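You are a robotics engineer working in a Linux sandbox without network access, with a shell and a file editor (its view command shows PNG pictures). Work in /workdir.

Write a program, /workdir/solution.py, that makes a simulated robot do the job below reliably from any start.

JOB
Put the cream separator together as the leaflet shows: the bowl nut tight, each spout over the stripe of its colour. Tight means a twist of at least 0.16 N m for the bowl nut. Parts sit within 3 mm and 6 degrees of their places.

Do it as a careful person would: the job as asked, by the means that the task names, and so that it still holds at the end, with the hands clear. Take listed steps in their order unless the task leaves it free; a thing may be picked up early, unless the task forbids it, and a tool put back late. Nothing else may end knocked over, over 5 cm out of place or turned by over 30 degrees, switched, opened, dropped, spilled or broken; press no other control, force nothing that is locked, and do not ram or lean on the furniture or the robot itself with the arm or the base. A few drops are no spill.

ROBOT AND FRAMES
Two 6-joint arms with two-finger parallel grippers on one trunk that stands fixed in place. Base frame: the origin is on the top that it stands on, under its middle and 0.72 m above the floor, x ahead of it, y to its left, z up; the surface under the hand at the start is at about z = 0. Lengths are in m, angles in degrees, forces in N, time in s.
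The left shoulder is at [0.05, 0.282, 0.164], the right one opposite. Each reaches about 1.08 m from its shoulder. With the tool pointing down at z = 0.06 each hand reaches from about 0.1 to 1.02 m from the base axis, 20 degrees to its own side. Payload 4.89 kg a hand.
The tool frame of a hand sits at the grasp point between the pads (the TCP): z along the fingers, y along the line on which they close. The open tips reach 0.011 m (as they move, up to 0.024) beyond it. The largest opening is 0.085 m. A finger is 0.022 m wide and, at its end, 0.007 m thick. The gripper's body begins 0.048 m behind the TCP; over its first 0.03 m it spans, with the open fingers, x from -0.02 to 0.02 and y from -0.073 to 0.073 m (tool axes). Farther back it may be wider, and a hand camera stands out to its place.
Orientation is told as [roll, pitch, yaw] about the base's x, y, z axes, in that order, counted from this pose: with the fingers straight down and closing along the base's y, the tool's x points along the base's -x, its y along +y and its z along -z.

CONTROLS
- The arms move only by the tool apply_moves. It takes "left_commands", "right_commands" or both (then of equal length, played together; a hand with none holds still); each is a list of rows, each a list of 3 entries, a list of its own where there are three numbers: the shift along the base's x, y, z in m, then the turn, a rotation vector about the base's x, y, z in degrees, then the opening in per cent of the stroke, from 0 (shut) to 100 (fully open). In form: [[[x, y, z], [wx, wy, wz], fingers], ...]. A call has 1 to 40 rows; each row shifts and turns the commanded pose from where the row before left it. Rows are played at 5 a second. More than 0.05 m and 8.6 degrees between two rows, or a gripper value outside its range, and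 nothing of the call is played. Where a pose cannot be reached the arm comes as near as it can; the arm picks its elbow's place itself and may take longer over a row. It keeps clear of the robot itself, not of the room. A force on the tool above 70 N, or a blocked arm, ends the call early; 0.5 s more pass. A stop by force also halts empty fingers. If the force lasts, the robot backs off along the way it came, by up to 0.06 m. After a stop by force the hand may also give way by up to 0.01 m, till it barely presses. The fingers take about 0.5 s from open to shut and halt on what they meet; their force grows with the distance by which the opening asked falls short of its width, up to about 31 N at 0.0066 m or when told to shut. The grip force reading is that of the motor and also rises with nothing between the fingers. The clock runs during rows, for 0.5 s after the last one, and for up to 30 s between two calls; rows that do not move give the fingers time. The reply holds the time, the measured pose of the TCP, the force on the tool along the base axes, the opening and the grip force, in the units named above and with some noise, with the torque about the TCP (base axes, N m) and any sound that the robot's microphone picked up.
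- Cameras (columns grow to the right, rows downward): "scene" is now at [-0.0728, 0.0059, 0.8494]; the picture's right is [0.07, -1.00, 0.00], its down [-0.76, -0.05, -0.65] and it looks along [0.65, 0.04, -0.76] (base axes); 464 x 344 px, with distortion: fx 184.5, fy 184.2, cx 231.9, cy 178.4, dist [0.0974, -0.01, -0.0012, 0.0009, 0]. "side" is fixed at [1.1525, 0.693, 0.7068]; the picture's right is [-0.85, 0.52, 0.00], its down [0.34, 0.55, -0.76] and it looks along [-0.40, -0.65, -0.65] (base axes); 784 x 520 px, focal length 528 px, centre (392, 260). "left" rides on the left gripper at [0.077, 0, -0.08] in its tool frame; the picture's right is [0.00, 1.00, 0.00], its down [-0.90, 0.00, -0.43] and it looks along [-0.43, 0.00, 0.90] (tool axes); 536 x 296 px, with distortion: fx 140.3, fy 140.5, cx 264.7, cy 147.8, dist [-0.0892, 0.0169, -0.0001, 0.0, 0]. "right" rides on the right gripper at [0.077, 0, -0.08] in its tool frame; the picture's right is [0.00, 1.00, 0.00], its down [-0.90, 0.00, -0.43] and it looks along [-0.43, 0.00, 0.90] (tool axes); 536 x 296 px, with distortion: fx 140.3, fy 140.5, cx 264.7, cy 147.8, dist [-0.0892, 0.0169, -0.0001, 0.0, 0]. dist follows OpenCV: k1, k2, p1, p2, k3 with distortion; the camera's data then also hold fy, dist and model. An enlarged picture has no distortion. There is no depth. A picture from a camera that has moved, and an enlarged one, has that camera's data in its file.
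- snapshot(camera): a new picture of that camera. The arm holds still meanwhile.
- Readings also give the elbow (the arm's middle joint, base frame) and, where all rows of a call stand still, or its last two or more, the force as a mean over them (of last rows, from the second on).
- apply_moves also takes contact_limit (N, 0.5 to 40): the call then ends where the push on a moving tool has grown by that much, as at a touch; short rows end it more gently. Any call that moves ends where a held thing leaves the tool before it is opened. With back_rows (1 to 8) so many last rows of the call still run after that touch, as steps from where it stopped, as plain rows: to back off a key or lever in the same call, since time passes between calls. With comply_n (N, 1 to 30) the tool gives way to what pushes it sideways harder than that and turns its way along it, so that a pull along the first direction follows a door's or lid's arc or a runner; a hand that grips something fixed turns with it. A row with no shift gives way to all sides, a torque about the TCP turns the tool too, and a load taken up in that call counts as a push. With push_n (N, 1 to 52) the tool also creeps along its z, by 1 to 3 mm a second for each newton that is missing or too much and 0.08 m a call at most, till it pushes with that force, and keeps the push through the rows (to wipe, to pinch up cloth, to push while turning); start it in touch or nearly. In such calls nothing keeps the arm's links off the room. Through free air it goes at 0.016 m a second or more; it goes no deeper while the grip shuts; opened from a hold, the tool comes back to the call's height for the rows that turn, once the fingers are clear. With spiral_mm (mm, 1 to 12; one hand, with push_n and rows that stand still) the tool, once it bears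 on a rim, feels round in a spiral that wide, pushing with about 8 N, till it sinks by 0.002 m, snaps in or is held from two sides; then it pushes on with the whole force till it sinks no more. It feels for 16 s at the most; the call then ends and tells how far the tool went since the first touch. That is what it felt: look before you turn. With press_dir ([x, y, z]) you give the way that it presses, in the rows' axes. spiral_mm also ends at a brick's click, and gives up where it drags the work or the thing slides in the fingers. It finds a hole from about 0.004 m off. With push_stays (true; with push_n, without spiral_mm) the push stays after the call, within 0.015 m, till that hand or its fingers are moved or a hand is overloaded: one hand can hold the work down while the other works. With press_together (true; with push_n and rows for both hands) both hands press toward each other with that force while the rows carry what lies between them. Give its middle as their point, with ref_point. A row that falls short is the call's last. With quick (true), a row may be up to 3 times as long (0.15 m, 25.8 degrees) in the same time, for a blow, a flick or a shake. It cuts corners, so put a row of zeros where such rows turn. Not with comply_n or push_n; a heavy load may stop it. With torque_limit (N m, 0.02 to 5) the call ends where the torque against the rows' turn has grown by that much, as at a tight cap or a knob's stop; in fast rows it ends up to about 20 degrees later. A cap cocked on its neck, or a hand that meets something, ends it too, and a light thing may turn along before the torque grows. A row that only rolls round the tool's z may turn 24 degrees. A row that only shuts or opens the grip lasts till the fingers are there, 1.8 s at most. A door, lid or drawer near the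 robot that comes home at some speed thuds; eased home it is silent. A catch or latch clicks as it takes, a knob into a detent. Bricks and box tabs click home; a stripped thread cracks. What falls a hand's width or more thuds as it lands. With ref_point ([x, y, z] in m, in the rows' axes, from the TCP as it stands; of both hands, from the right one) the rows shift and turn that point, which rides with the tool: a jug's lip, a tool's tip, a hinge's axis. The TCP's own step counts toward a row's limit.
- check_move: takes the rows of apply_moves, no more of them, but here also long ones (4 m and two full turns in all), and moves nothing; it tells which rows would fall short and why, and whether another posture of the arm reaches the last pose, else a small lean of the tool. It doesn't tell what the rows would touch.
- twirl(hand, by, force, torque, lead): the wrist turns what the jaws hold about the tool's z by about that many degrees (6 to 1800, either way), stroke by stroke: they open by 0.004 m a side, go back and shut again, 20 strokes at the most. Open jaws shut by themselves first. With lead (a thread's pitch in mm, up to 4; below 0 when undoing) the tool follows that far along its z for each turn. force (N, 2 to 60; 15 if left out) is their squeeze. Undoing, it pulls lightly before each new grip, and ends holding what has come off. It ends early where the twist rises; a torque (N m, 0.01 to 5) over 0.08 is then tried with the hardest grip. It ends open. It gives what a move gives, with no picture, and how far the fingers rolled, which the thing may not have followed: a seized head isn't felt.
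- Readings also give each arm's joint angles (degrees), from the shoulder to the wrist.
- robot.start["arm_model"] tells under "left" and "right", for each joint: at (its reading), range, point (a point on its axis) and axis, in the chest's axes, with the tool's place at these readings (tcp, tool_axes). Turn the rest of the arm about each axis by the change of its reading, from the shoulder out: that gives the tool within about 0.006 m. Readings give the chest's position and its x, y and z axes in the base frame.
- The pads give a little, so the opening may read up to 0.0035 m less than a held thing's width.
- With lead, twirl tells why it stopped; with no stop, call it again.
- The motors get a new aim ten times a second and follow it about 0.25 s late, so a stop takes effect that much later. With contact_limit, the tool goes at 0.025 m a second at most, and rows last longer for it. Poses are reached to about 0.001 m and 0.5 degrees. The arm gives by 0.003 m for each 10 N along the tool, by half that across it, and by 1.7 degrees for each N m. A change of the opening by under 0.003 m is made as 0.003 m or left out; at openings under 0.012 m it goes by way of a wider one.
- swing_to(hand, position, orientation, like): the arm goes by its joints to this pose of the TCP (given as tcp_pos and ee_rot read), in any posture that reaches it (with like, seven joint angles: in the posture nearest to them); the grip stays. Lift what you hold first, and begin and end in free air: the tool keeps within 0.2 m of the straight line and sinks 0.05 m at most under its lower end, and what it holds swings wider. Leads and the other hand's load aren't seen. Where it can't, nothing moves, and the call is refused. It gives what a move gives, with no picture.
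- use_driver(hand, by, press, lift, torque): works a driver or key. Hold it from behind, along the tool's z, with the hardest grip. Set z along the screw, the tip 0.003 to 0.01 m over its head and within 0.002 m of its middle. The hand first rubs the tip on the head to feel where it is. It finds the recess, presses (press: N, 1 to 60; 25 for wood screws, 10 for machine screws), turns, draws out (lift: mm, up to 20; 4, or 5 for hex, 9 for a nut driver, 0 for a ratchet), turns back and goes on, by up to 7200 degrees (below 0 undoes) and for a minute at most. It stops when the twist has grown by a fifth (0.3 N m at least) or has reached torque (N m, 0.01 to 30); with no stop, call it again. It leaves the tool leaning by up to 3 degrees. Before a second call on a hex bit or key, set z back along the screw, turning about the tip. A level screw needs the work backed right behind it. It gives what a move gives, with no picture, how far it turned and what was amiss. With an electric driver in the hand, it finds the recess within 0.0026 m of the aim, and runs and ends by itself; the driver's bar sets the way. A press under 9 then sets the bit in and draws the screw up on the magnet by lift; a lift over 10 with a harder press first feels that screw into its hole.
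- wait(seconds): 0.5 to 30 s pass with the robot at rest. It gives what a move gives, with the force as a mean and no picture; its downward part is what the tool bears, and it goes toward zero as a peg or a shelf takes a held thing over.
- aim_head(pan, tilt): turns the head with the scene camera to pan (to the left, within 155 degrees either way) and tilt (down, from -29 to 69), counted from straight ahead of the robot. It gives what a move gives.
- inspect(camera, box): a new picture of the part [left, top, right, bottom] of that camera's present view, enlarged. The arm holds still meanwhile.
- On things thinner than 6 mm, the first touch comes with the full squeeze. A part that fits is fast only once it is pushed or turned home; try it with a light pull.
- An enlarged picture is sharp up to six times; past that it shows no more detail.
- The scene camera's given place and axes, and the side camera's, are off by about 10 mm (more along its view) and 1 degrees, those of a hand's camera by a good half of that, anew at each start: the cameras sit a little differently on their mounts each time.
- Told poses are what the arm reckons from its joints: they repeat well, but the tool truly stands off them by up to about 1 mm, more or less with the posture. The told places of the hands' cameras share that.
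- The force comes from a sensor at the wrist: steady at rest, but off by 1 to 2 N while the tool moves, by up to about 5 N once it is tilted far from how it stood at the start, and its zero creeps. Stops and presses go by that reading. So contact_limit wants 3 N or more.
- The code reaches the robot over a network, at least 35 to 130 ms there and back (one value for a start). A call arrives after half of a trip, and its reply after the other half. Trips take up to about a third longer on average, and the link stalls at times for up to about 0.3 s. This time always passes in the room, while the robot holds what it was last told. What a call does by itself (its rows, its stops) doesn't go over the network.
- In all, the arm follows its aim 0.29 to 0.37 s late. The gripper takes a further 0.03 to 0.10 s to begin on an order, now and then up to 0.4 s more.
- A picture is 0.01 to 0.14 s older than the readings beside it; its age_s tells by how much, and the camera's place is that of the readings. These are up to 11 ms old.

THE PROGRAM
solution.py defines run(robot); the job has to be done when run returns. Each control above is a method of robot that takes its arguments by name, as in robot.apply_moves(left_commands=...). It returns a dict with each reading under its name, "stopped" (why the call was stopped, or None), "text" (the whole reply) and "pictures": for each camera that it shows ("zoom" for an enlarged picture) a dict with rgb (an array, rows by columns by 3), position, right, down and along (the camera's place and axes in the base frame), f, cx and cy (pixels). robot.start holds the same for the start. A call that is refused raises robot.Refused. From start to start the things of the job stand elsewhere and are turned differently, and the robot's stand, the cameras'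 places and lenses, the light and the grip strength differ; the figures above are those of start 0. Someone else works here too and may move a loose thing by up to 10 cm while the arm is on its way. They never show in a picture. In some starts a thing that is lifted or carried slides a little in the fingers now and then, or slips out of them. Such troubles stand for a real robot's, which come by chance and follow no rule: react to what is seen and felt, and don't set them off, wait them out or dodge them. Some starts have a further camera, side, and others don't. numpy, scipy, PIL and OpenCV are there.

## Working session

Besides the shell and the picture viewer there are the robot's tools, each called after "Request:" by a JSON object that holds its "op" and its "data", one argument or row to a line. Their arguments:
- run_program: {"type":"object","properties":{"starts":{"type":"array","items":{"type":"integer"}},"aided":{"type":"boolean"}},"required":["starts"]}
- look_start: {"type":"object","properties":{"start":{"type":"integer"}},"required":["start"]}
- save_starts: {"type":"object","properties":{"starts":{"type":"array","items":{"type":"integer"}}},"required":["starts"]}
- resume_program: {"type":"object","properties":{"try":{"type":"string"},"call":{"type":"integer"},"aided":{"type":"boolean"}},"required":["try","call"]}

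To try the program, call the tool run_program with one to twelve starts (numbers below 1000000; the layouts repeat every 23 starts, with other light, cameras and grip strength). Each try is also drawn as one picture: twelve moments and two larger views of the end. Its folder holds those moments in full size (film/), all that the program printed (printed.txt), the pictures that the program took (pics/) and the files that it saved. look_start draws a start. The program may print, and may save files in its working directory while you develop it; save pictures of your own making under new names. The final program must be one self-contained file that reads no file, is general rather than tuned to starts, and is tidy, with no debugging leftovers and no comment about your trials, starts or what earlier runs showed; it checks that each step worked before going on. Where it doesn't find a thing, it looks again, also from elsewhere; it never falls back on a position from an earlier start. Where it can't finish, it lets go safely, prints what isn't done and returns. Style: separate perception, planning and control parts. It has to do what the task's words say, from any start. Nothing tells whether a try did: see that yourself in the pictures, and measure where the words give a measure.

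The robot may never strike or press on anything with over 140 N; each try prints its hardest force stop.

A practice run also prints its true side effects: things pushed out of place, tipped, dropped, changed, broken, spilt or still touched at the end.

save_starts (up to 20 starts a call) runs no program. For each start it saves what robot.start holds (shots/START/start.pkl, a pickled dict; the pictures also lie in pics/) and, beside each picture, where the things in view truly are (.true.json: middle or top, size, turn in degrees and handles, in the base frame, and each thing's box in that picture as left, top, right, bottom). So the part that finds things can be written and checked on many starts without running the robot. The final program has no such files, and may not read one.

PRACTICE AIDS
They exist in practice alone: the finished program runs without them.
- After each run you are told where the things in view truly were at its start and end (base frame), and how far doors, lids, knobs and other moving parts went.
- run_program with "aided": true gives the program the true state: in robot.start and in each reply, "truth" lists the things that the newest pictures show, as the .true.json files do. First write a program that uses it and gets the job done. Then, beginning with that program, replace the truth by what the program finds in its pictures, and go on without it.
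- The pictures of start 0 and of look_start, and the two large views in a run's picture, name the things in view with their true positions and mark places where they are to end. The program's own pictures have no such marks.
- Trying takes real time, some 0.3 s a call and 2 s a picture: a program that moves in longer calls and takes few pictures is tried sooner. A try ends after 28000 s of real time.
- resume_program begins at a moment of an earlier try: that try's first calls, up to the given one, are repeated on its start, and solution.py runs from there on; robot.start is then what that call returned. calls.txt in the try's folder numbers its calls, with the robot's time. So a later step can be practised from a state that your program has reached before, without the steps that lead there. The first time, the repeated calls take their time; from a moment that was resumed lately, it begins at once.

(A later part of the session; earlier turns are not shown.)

View /workdir/tmp/a.png

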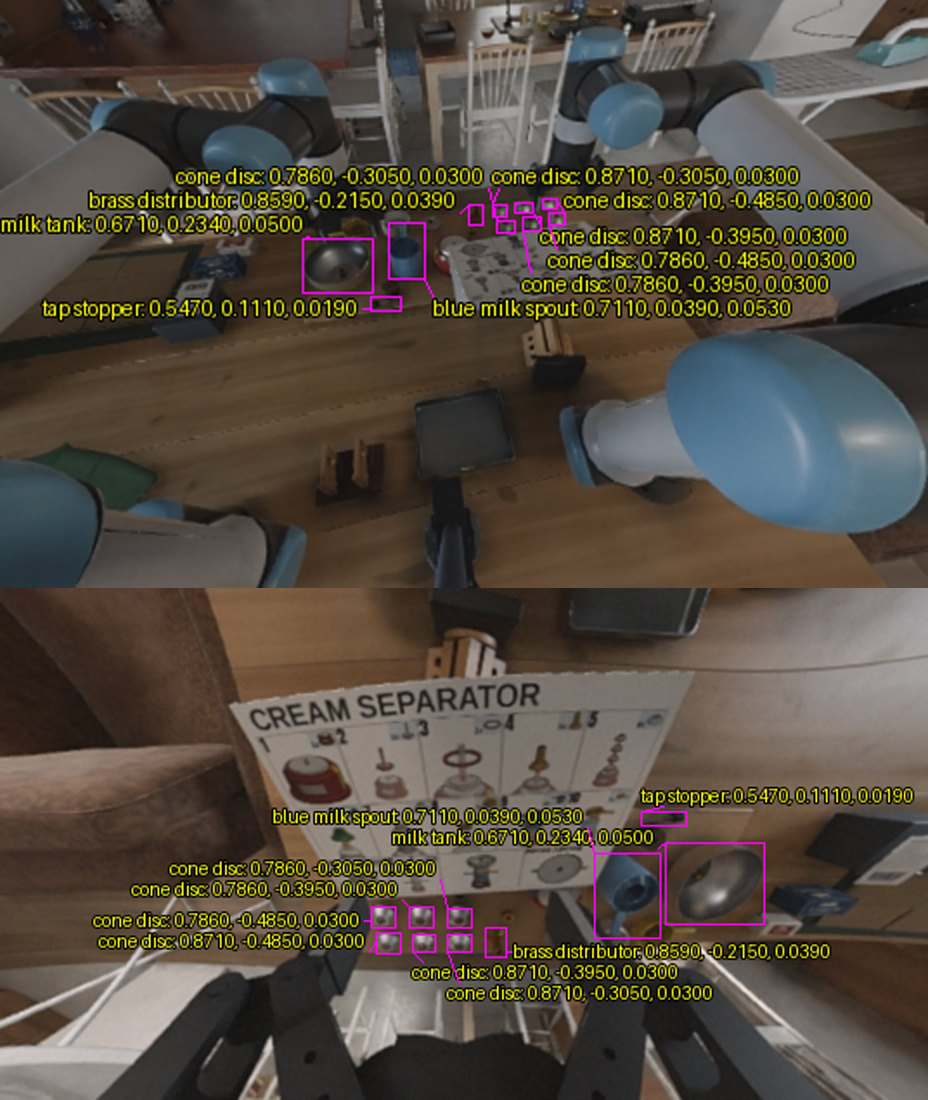

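```bash
cd /workdir && ls && wc -l src/*
```

```text
build.py
dev
m.py
pics
runs
shots
solution.py
src
start0
tmp
    11 src/00_head.py
   249 src/10_geometry.py
    75 src/20_parts.py
   142 src/25_job.py
   151 src/30_vision.py
   119 src/35_fit.py
   380 src/40_scene.py
    73 src/50_arm.py
   127 src/55_room.py
   238 src/60_plan.py
   132 src/70_hand.py
   219 src/75_crew.py
   220 src/80_fitter.py
    91 src/90_job.py
  2227 total
```

```bash
cd /workdir && cat src/00_head.py src/10_geometry.py src/20_parts.py src/25_job.py
```

```text
"""Puts a cream separator together with a two-armed robot."""

import heapq
from copy import copy
from dataclasses import dataclass, field, replace
from functools import cached_property, lru_cache
from itertools import product

import cv2
import numpy as np
from scipy.spatial.transform import Rotation
# --------------------------------------------------------------------------- geometry

MM = 0.001
UP = np.array([0.0, 0.0, 1.0])
DOWN = np.diag([-1.0, 1.0, -1.0])


def unit(v):
    return v / np.linalg.norm(v, axis=-1, keepdims=True)


def turn(axis, degrees):
    return Rotation.from_euler(axis, degrees, degrees=True).as_matrix()


def spin(vector):
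    """The rotation matrix of a rotation vector in radians."""
    return Rotation.from_rotvec(vector).as_matrix()


def between(a, b):
    """The shortest rotation that takes direction a to direction b."""
    return Rotation.align_vectors([b], [a])[0].as_matrix()


def angle(a, b):
    return float(np.degrees(np.arccos(np.clip(unit(a) @ unit(b), -1, 1))))


def wrap(degrees):
    return (degrees + 180) % 360 - 180


def heading(v):
    return float(np.degrees(np.arctan2(v[1], v[0])))


def level(degrees):
    """The level unit vector with that heading."""
    return np.array([np.cos(np.radians(degrees)), np.sin(np.radians(degrees)), 0.0])


def gap(a, b):
    """The distance between two points as seen from above."""
    return float(np.hypot(a[0] - b[0], a[1] - b[1]))


def tool_axes(yaw, pitch=0.0, roll=0.0):
    """The axes of a tool that points down. A pitch above 0 leans the fingers away from the camera."""
    return turn("z", yaw) @ spin(np.radians([roll, -pitch, 0])) @ DOWN


def tool_angles(R):
    """The yaw, pitch and roll that tool_axes takes to these axes."""
    _, _, z, w = Rotation.from_matrix(R @ DOWN).as_quat()
    yaw = wrap(2 * np.degrees(np.arctan2(z, w)))
    lean = Rotation.from_matrix(turn("z", -yaw) @ R @ DOWN).as_rotvec(degrees=True)
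    return np.array([yaw, -lean[1], lean[0]])


def drum(bottom, radius, height):
    """Points on the two rims of an upright cylinder."""
    rim = np.array([level(degrees) for degrees in range(0, 360, 20)]) * radius + bottom
    return np.vstack([rim, rim + UP * height])


class Pose:
    """A place p and the axes R (as columns) of a frame."""

    def __init__(self, p=(0, 0, 0), R=None):
        self.p = np.array(p, float)
        self.R = np.eye(3) if R is None else np.array(R, float)

    def __mul__(self, other):
        return Pose(self.p + self.R @ other.p, self.R @ other.R)

    def inverse(self):
        return Pose(-self.R.T @ self.p, self.R.T)

    def out(self, points):
        return np.asarray(points) @ self.R.T + self.p

    def into(self, points):
        return (np.asarray(points) - self.p) @ self.R

    def shifted(self, shift):
        return Pose(self.p + shift, self.R)

    def raised(self, height):
        return self.shifted(UP * height)

    def apart(self, other):
        """How far two poses differ: their distance, and that of a turn on a lever of 50 mm."""
        return np.linalg.norm(self.p - other.p) + 0.05 * Rotation.from_matrix(self.R.T @ other.R).magnitude()

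    @property
    def axis(self):
        return self.R[:, 2]

    @property
    def tilt(self):
        return angle(self.axis, UP)

    @property
    def yaw(self):
        return heading(self.R[:, 0])


class Lathe:
    """A turned solid. Its outline is (radius, height) in mm, counter-clockwise; a third entry 0
    marks a corner that shows only as an outline."""

    def __init__(self, outline):
        self.corners = np.array([c[:2] for c in outline], float) * MM
        self.sharp = np.array([len(c) == 2 and c[0] > 0 for c in outline])
        self.sides = np.roll(self.corners, -1, axis=0) - self.corners
        self.normals = unit(self.sides)[:, ::-1] * [1, -1]
        self.real = self.corners[:, 0] + np.roll(self.corners[:, 0], -1) > 0

    @staticmethod
    def _round(rz, phi):
        rz = np.broadcast_to(rz, (len(phi), 2))
        return np.column_stack([rz[:, 0] * np.cos(phi), rz[:, 0] * np.sin(phi), rz[:, 1]])

    def edges(self, eye, spacing):
        """Points on the rims and on the outline as seen from eye, with tangents and normals."""
        found = []
        for k in np.flatnonzero(self.corners[:, 0] > 0):
            count = max(10, int(2 * np.pi * self.corners[k, 0] / spacing))
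            phi = (np.arange(count) + 0.37 * k) * 2 * np.pi / count
            if not self.sharp[k]:
                rays = eye - self._round(self.corners[k], phi)
                phi = phi[np.prod([(self._round(self.normals[j], phi) * rays).sum(1) for j in (k - 1, k)], axis=0) < 0]
            found.append((self._round(self.corners[k], phi), self._round((1, 0), phi + np.pi / 2),
                          self._round(unit(self.normals[k] + self.normals[k - 1]), phi)))
        for k in np.flatnonzero(self.real):
            corner, side, normal = self.corners[k], self.sides[k], self.normals[k]
            count = int(np.linalg.norm(side) / spacing)
            reach = normal[0] * np.hypot(eye[0], eye[1])
            need = normal[0] * corner[0] - normal[1] * (eye[2] - corner[1])
            if count and abs(need) < abs(reach):
                along = corner + side * (np.arange(count)[:, None] + 0.5) / count
                for sign in (-1, 1):
                    phi = np.full(count, np.arctan2(eye[1], eye[0]) + sign * np.arccos(need / reach))
                    found.append((self._round(along, phi), self._round(unit(side), phi), self._round(normal, phi)))
        return [np.vstack(column) for column in zip(*found)]

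    def surface(self, spacing):
        """Points spread evenly over the surface, with their normals."""
        found = []
        for k in np.flatnonzero(self.real):
            rows = max(1, round(np.linalg.norm(self.sides[k]) / spacing))
            for row in range(rows):
                rz = self.corners[k] + self.sides[k] * (row + 0.5) / rows
                count = max(4, int(2 * np.pi * rz[0] / spacing))
                phi = (np.arange(count) + 0.37 * row) * 2 * np.pi / count
                found.append((self._round(rz, phi), self._round(self.normals[k], phi)))
        return [np.vstack(column) for column in zip(*found)]

    def hides(self, points, eye):
        """Whether the solid lies between each point and the eye."""
        ray = eye - points
        (r0, z0), (dr, dz) = self.corners[self.real].T, self.sides[self.real].T
        dz = np.where(np.abs(dz) < 1e-6, 1e-6, dz)
        share0, share1 = (points[:, 2:] - z0) / dz, ray[:, 2:] / dz
        wide0, wide1 = r0 + dr * share0, dr * share1
        a = (ray[:, :2] ** 2).sum(1, keepdims=True) - wide1 ** 2
        b = (ray[:, :2] * points[:, :2]).sum(1, keepdims=True) - wide0 * wide1
        c = (points[:, :2] ** 2).sum(1, keepdims=True) - wide0 ** 2
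        hidden = np.zeros(len(points), bool)
        with np.errstate(invalid="ignore", divide="ignore"):
            root = np.sqrt(b * b - a * c)
            for t in ((-b - root) / a, (-b + root) / a):
                share = share0 + t * share1
                hidden |= ((t > 0) & (t < 1) & (share >= 0) & (share <= 1)).any(1)
        return hidden

    def distance(self, points):
        """How far the points lie outside the solid; below 0 within it."""
        rz = np.column_stack([np.hypot(points[:, 0], points[:, 1]), points[:, 2]])[:, None] - self.corners
        share = np.clip((rz * self.sides).sum(2) / (self.sides ** 2).sum(1), 0, 1)
        far = np.linalg.norm(rz - share[..., None] * self.sides, axis=2)[:, self.real].min(1)
        dr, dz = self.sides.T
        crossed = ((rz[..., 1] > 0) != (rz[..., 1] > dz)) & ((rz[..., 0] * dz - rz[..., 1] * dr) * dz < 0)
        return np.where(crossed.sum(1) % 2, -far, far)


class Block:
    """A box between two corners, given in m."""

    def __init__(self, low, high):
        self.low, self.high = np.array(low, float), np.array(high, float)

    @property
    def corners(self):
        return np.array(list(product(*zip(self.low, self.high))))

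    def _grid(self, spacing):
        """Points all over the box, and for each the faces that it lies on (-1, 0 or 1 along each axis)."""
        counts = np.ceil((self.high - self.low) / spacing).astype(int)
        index = np.indices(counts + 1).reshape(3, -1).T
        return self.low + (self.high - self.low) * index / counts, (index == counts) * 1.0 - (index == 0)

    def edges(self, eye, spacing):
        points, faces = self._grid(spacing)
        on = np.abs(faces).sum(1) == 2
        return points[on], 1 - np.abs(faces[on]), unit(faces[on])

    def surface(self, spacing):
        points, faces = self._grid(spacing)
        on = faces.any(1)
        return points[on], unit(faces[on])

    def hides(self, points, eye):
        ray = eye - points
        t = (np.array([self.low, self.high])[:, None] - points) / np.where(ray == 0, 1e-9, ray)
        enter, leave = t.min(0).max(1), t.max(0).min(1)
        return (enter < leave) & (leave > 0) & (enter < 1)

    def distance(self, points):
        beyond = np.maximum(self.low - points, points - self.high)
        return np.linalg.norm(np.maximum(beyond, 0), axis=1) + np.minimum(beyond.max(1), 0)


class Shape:
    """A rigid body made of solids, each given alone or as (solid, its pose in the body)."""

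    def __init__(self, *pieces, spacing=0.004):
        self.pieces = [piece if isinstance(piece, tuple) else (piece, Pose()) for piece in pieces]
        skins = [(place, *solid.surface(spacing)) for solid, place in self.pieces]
        self.skin = np.vstack([place.out(points) for place, points, _ in skins])
        self.normals = np.vstack([normals @ place.R.T for place, _, normals in skins])
        self.bounds = Block(self.skin.min(0) - spacing / 2, self.skin.max(0) + spacing / 2)
        self.middle = (self.bounds.low + self.bounds.high) / 2
        self.radius = np.linalg.norm(self.skin - self.middle, axis=1).max() + spacing

    @cached_property
    def parts(self):
        return [Shape(piece) for piece in self.pieces]

    def distance(self, points):
        return np.min([solid.distance(place.into(points)) for solid, place in self.pieces], axis=0)

    def lying(self, spot, direction, tilt):
        """The pose in which a turned body leans in a direction, with its middle over a spot of level ground."""
        R = turn("z", direction) @ turn("y", tilt)
        radii, heights = np.vstack([solid.corners for solid, _ in self.pieces]).T
        sunk = (radii * np.sin(np.radians(tilt)) - heights * R[2, 2]).max()
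        return Pose(spot - R @ self.middle * [1, 1, 0] + UP * sunk, R)
# --------------------------------------------------------------------------- models: the gripper and the parts

STROKE = 0.0853


def finger_reach(width):
    """How far the finger tips stand out beyond the TCP at an opening."""
    return float(min(0.0241, np.sqrt(0.05715 ** 2 - (width / 2 - 0.0052) ** 2) - 0.0321))


def finger_blocks(width, grown=0.0):
    """Boxes in the tool frame that cover the fingers and the palm; the two pads come first."""
    tip, half = finger_reach(width), width / 2
    one = [((-0.011, half, tip - 0.038), (0.011, half + 0.0075, tip)),
           ((-0.009, half + 0.002, tip - 0.04), (0.009, half + 0.014, tip - 0.013)),
           ((-0.02, half, tip - 0.055), (0.02, half + 0.018, tip - 0.037)),
           ((-0.014, half + 0.018, tip - 0.055), (0.014, half + 0.033, tip - 0.037)),
           ((-0.02, min(half, 0.014), -0.095), (0.02, min(half + 0.055, 0.074), tip - 0.052))]
    boxes = [box for lo, hi in one for box in ((lo, hi), ((lo[0], -hi[1], lo[2]), (hi[0], -lo[1], hi[2])))]
    boxes.append(((-0.022, -0.045, -0.08), (0.022, 0.045, -0.048)))
    return [Block(np.array(lo) - grown, np.array(hi) + grown) for lo, hi in boxes]


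HOUSING = [Block((-0.034, -0.034, -0.125), (0.034, 0.034, -0.082)),
           Block((0.064, -0.018, -0.12), (0.102, 0.018, -0.078)),
           Block((0.034, -0.01, -0.132), (0.07, 0.01, -0.105)),
           Block((-0.058, -0.022, -0.125), (-0.034, 0.022, -0.073))]


def spout(height):
    """The outlet tube of a spout; it points along the part's x."""
    return Lathe([(0, 0), (9.4, 0, 0), (9.4, 70), (6.4, 70), (6.4, 60, 0), (0, 60)]), Pose(
        (0.0475, 0, height * MM), turn("y", 90))


def post(radius, height):
    return Lathe([(0, 0), (radius, 0), (radius, height), (0, height)])


BASE = Shape(Lathe([(0, 0), (70, 0), (70, 10), (62.3, 13.8, 0), (62, 58, 0), (57.5, 66.5, 0), (54, 70.2),
                    (44.4, 70.2, 0), (44.4, 73, 0), (42, 76.3), (4.5, 76.3, 0), (4.5, 85.7, 0), (2.5, 89.7, 0),
                    (0, 90.5)]))
FOOT = Shape(Lathe([(0, 0), (15, 0, 0), (15, 10, 0), (36, 11), (36, 15.6), (29, 15.6, 0), (29, 17.7), (27, 19.7),
                    (5.8, 19.7, 0), (5.8, 80.7), (6, 93, 0), (5, 96), (0, 96)]))
RING = Shape(Lathe([(30, 0), (35.5, 0), (35.5, 4.8), (30, 4.8)]), spacing=0.003)
DISTRIBUTOR = Shape(Lathe([(6.5, 0, 0), (26, 0), (26, 2), (16.3, 15), (11, 15, 0), (11, 52, 0), (9, 58), (6.5, 58)]))
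DISC = Shape(Lathe([(11.6, 16.5), (11.6, 14.5, 0), (26, 0, 0), (29, 0), (29, 2), (16.5, 16.5)]))
TOP_CONE = Shape(Lathe([(26, 0, 0), (29, 0), (29, 2), (16.5, 16.5), (14.8, 16.5, 0), (14.8, 27), (11.6, 27),
                        (11.6, 14.5, 0)]))
HOOD = Shape(Lathe([(33, 0, 0), (35.5, 0), (35.5, 34.5), (19.5, 51.5), (19.5, 62.7), (18.5, 63.7), (6.8, 63.7),
                    (6.8, 60, 0), (17, 60, 0), (17, 50, 0), (33, 33, 0)]))
NUT = Shape(Lathe([(6.3, 0), (14.7, 0), (14.7, 13.2), (6.3, 13.2)]), spacing=0.003)
MILK_SPOUT = Shape(Lathe([(44.7, 0, 0), (48.6, 0), (48.6, 86.3), (44.7, 86.3), (44.7, 64, 0), (40, 64, 0), (24.3, 83),
                          (24.3, 80, 0), (40, 61, 0), (44.7, 61, 0)]), spout(73))
CREAM_SPOUT = Shape(Lathe([(44, 0, 0), (44, 6.4, 0), (48.6, 6.4), (48.6, 34), (44.9, 34), (44.9, 10, 0), (38, 10, 0),
                           (20, 21), (20, 18, 0), (38, 7, 0), (41, 7, 0), (41, 0, 0)]), spout(20))
CHAMBER = Shape(Lathe([(0, 0), (44, 0, 0), (44, 6.6, 0), (48.5, 6.6), (48.5, 44.6), (44.8, 44.6), (44.8, 10.6), (0, 10.6)]))
FLOAT = Shape(Lathe([(0, 0), (39, 0), (39, 10.7), (8, 13.4), (8, 26.5), (5.9, 28.4), (0, 28.4)]))
TANK = Shape(Lathe([(0, 0), (44, 0, 0), (44, 7, 0), (52, 7, 0), (75, 25, 0), (88, 45, 0), (92.1, 80.5), (88.8, 80.5),
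                    (85, 47, 0), (72, 27, 0), (48.5, 10.3), (11.8, 10.3, 0), (11.8, 32.5), (8, 32.5), (5.6, 28, 0),
                    (5.6, 10.2, 0), (0, 10.2)]), spacing=0.005)
STOPPER = Shape(Lathe([(0, 0), (3, 0), (5, 5, 0), (5, 60, 0), (0, 60)]),
                Lathe([(0, 60), (6.5, 60), (11, 65, 0), (11, 80, 0), (8, 83), (0, 83)]), spacing=0.003)
PLANK = Block((-0.146, -0.429, -0.01), (0.24, 0.445, 0))
DRYING_BOARD = Shape(PLANK, spacing=0.1)
HOLDER = Shape(Lathe([(5.9, 0, 0), (24, 0), (24, 28.2), (5.9, 28.2)]))
PEG = Shape(post(13, 28))
RAILS = Shape(Block((-0.04, -0.024, 0), (0.04, -0.016, 0.012)), Block((-0.04, 0.016, 0), (0.04, 0.024, 0.012)))
LEAFLET = Shape(Block((-0.003, -0.211, 0), (0, 0.211, 0.3)), spacing=0.012)
LEAFLET_ROOM = Shape(Block((-0.008, -0.216, 0), (0.005, 0.216, 0.305)), spacing=0.1)
DASHER = Shape(Lathe([(0, 135), (28, 135, 0), (28, 137), (15, 137, 0), (15, 158.5), (4, 158.5), (4, 137, 0), (0, 137)]))
DASHER_BLADES = Shape(post(58, 143), spacing=0.02)
OPEN_HAND = Shape(*finger_blocks(STROKE), *HOUSING, spacing=0.03)
TURNING_HAND = Shape(Lathe([(0, -160), (106, -160), (106, -76), (78, -76), (78, -28), (58, -28), (58, -13), (36, -13),
                            (36, 24), (0, 24)]), spacing=0.02)
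# --------------------------------------------------------------------------- models: how parts are held and where they go

BOARD = 0.010
TIP_FLOOR = -0.0025
KNOB = 0.0725
STOPPER_BALANCE = 0.055
THREAD_LEAD = 0.00175
NUT_RUN = 0.011


@dataclass(frozen=True)
class Grip:
    """A way to hold a part. The pads close to a width round a point at some height in the part: on its axis,
    or on its wall at a radius. That point lies some depth behind their tips and aside from their middle.
    The part may be let go up to some drop over its place, and lean by some slack in degrees."""
    height: float
    depth: float
    width: float
    opening: float
    pitches: tuple
    radius: float = 0.0
    aside: float = 0.0
    drop: float = 0.0
    slack: float = 1.0
    fits: bool = True

    @property
    def squeeze(self):
        return max(0.0, self.width - 0.012)

    def point(self, pitch):
        """The held point in the tool's frame."""
        return np.array([np.sign(pitch) * self.aside, 0, finger_reach(self.width) - self.depth])

    def tool(self, azimuth, pitch, wall=1):
        """The tool's pose in the part's frame."""
        R = tool_axes(azimuth, pitch)
        return Pose(UP * self.height + R[:, 1] * wall * self.radius - R @ self.point(pitch), R)


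def either(*pitches):
    return tuple(signed for pitch in pitches for signed in dict.fromkeys((pitch, -pitch)))


def wall_grip(rim, depth=0.010):
    return Grip(rim, depth, 0.005, 0.016, (-20, -10, 20, 10, -30, 30, 0), radius=0.0467)


def righting_grip(height, depth, width, pitches):
    return Grip(height, depth, width, min(width + 0.014, STROKE), either(*pitches), drop=0.016, fits=False)


RIM_GRIPS = (Grip(0.001, 0.005, 0.058, 0.070, either(0, 10, 20, 30), drop=0.024),
             Grip(0.001, 0.005, 0.058, 0.070, either(42, 50), aside=0.005, drop=0.024),
             Grip(0.001, 0.0012, 0.058, 0.068, (0,), drop=0.024),
             righting_grip(0.001, 0.006, 0.058, (75, 90, 105, 118, 160, 180)))


@dataclass(eq=False)
class Kind:
    """A kind of thing: its shape, its colour as log(red / green) and log(blue / green), and its grips.
    It waits with its bottom at some height, maybe on a perch. It may fall over and lie at some tilts, and
    tips upright by itself from some leans."""
    name: str
    shape: Shape
    hue: tuple
    grips: tuple = ()
    count: int = 1
    height: float = BOARD
    perch: Shape = None
    has_tube: bool = False
    falls: tuple = ()
    leans: tuple = ()

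    @property
    def body(self):
        return self.shape.parts[0] if self.has_tube else self.shape


STEEL, BRASS = (0.09, -0.10), (0.33, -0.53)
base = Kind("stand", BASE, (0.43, -0.14))
foot = Kind("bowl foot", FOOT, STEEL, falls=(111,), leans=(20,),
            grips=(Grip(0.070, 0.016, 0.012, 0.040, either(0, 10, 20, 30)), righting_grip(0.046, 0.01, 0.012, (60, 75, 90))))
ring = Kind("rubber ring", RING, (0.68, -0.23), height=0.022, perch=RAILS, grips=(
    Grip(-0.0015, 0, 0.0055, 0.015, (-48,), radius=0.03275, aside=0.011, drop=0.012, slack=4),
    Grip(0.0003, 0, 0.0055, 0.015, (-48, -43), radius=0.03275, aside=0.011, slack=4, fits=False)))
distributor = Kind("distributor", DISTRIBUTOR, BRASS, falls=(107,), leans=(20, 35), grips=(
    Grip(0.042, 0.016, 0.022, 0.045, either(0, 10, 20, 30)), righting_grip(0.039, 0.006, 0.022, (60, 75, 90, 107))))
disc = Kind("cone disc", DISC, STEEL, RIM_GRIPS, count=8, height=0.022, perch=PEG, falls=(180,), leans=(50, 62))
top_cone = Kind("green top cone", TOP_CONE, (-0.25, -0.34), height=0.022, perch=PEG, falls=(120, 180), leans=(25, 42, 56),
                grips=(Grip(0.0225, 0.004, 0.0296, 0.045, either(0, 10, 18)), *RIM_GRIPS))
hood = Kind("bowl hood", HOOD, STEEL, falls=(90, 119), leans=(20, 35), grips=(
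    Grip(0.0595, 0.005, 0.0387, 0.055, either(0, 10, 20)), Grip(0.026, 0.007, 0.0707, STROKE, either(20, 30)),
    righting_grip(0.024, 0.012, 0.0707, (50, 70, 90))))
nut = Kind("bowl nut", NUT, BRASS, falls=(90,), leans=(25, 45), grips=(
    Grip(0.007, 0.005, 0.0294, 0.045, (0,)), Grip(0.009, 0.004, 0.0294, 0.045, either(12, 24), aside=0.003, fits=False),
    righting_grip(0.0066, 0.005, 0.0294, (55, 75, 90, 110))))
milk_spout = Kind("blue spout", MILK_SPOUT, (-0.15, 0.11), (wall_grip(0.0863, 0.0085),), has_tube=True)
cream_spout = Kind("yellow spout", CREAM_SPOUT, (0.22, -0.67), (wall_grip(0.034),), has_tube=True)
chamber = Kind("float chamber", CHAMBER, STEEL, (wall_grip(0.0446),))
tin_float = Kind("float", FLOAT, STEEL, (Grip(0.022, 0.004, 0.016, 0.032, either(0, 10, 20, 28), aside=0.003),
                                         Grip(0.0225, 0.004, 0.016, 0.032, either(42), aside=0.006)))
tank = Kind("milk tank", TANK, (0.06, -0.05), (Grip(0.023, 0.008, 0.0239, 0.040, (0, 10, -10, -18)),
                                               Grip(0.023, 0.008, 0.0239, 0.040, (18,), fits=False)))
stopper = Kind("stopper", STOPPER, STEEL,
               (Grip(KNOB, 0.0055, 0.022, 0.040, either(45, 55, 35, 65, 20), aside=-0.005, slack=2.5),
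                Grip(KNOB, 0.0055, 0.022, 0.036, either(90, 75, 105), fits=False),
                Grip(0.044, 0.003, 0.010, 0.024, either(90, 70, 110), fits=False)), falls=(84,))
holder = Kind("stopper's holder", HOLDER, (0.22, -0.14))
dasher = Kind("dasher", DASHER, (0.19, -0.12), height=0.0)
ON_BOARD = (foot, ring, distributor, disc, top_cone, hood, nut, milk_spout, cream_spout, chamber, tin_float, tank, holder)
HOOD_HOLD = Grip(0.0175, 0.008, 0.0707, STROKE, (75, 77))


@dataclass
class Step:
    """A step of the leaflet. The part goes onto another one; its bottom meets that one's mouth on its way
    down to the seat (both counted from the stand's bottom). A screwed part is turned on by some degrees.
    A step is blind if the hand's camera does not see the mouth well while the part is held. A seated part may seem
    too high or off centre by some doubt."""
    kind: Kind
    onto: Kind
    mouth: float
    seat: float
    screw: float = 0.0
    blind: bool = False
    doubt: float = 0.003


STEPS = (Step(foot, base, 0.0905, 0.0761),
         Step(ring, foot, 0.101, 0.0917, doubt=0.005),
         Step(distributor, foot, 0.1721, 0.0957, doubt=0.002),
         *(Step(disc, distributor, 0.1721, 0.098 + 0.00315 * k, doubt=0.002) for k in range(disc.count)),
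         Step(top_cone, distributor, 0.1721, 0.1227, doubt=0.002),
         Step(hood, foot, 0.1721, 0.0975, blind=True),
         Step(nut, foot, 0.174, 0.172, screw=150),
         Step(milk_spout, base, 0.0783, 0.070),
         Step(cream_spout, milk_spout, 0.1563, 0.1502, blind=True),
         Step(chamber, cream_spout, 0.1842, 0.178, blind=True),
         Step(tin_float, chamber, 0.1984, 0.1877, doubt=0.002),
         Step(tank, chamber, 0.2226, 0.2159, blind=True),
         Step(stopper, tank, 0.2484, 0.2261, blind=True))
```

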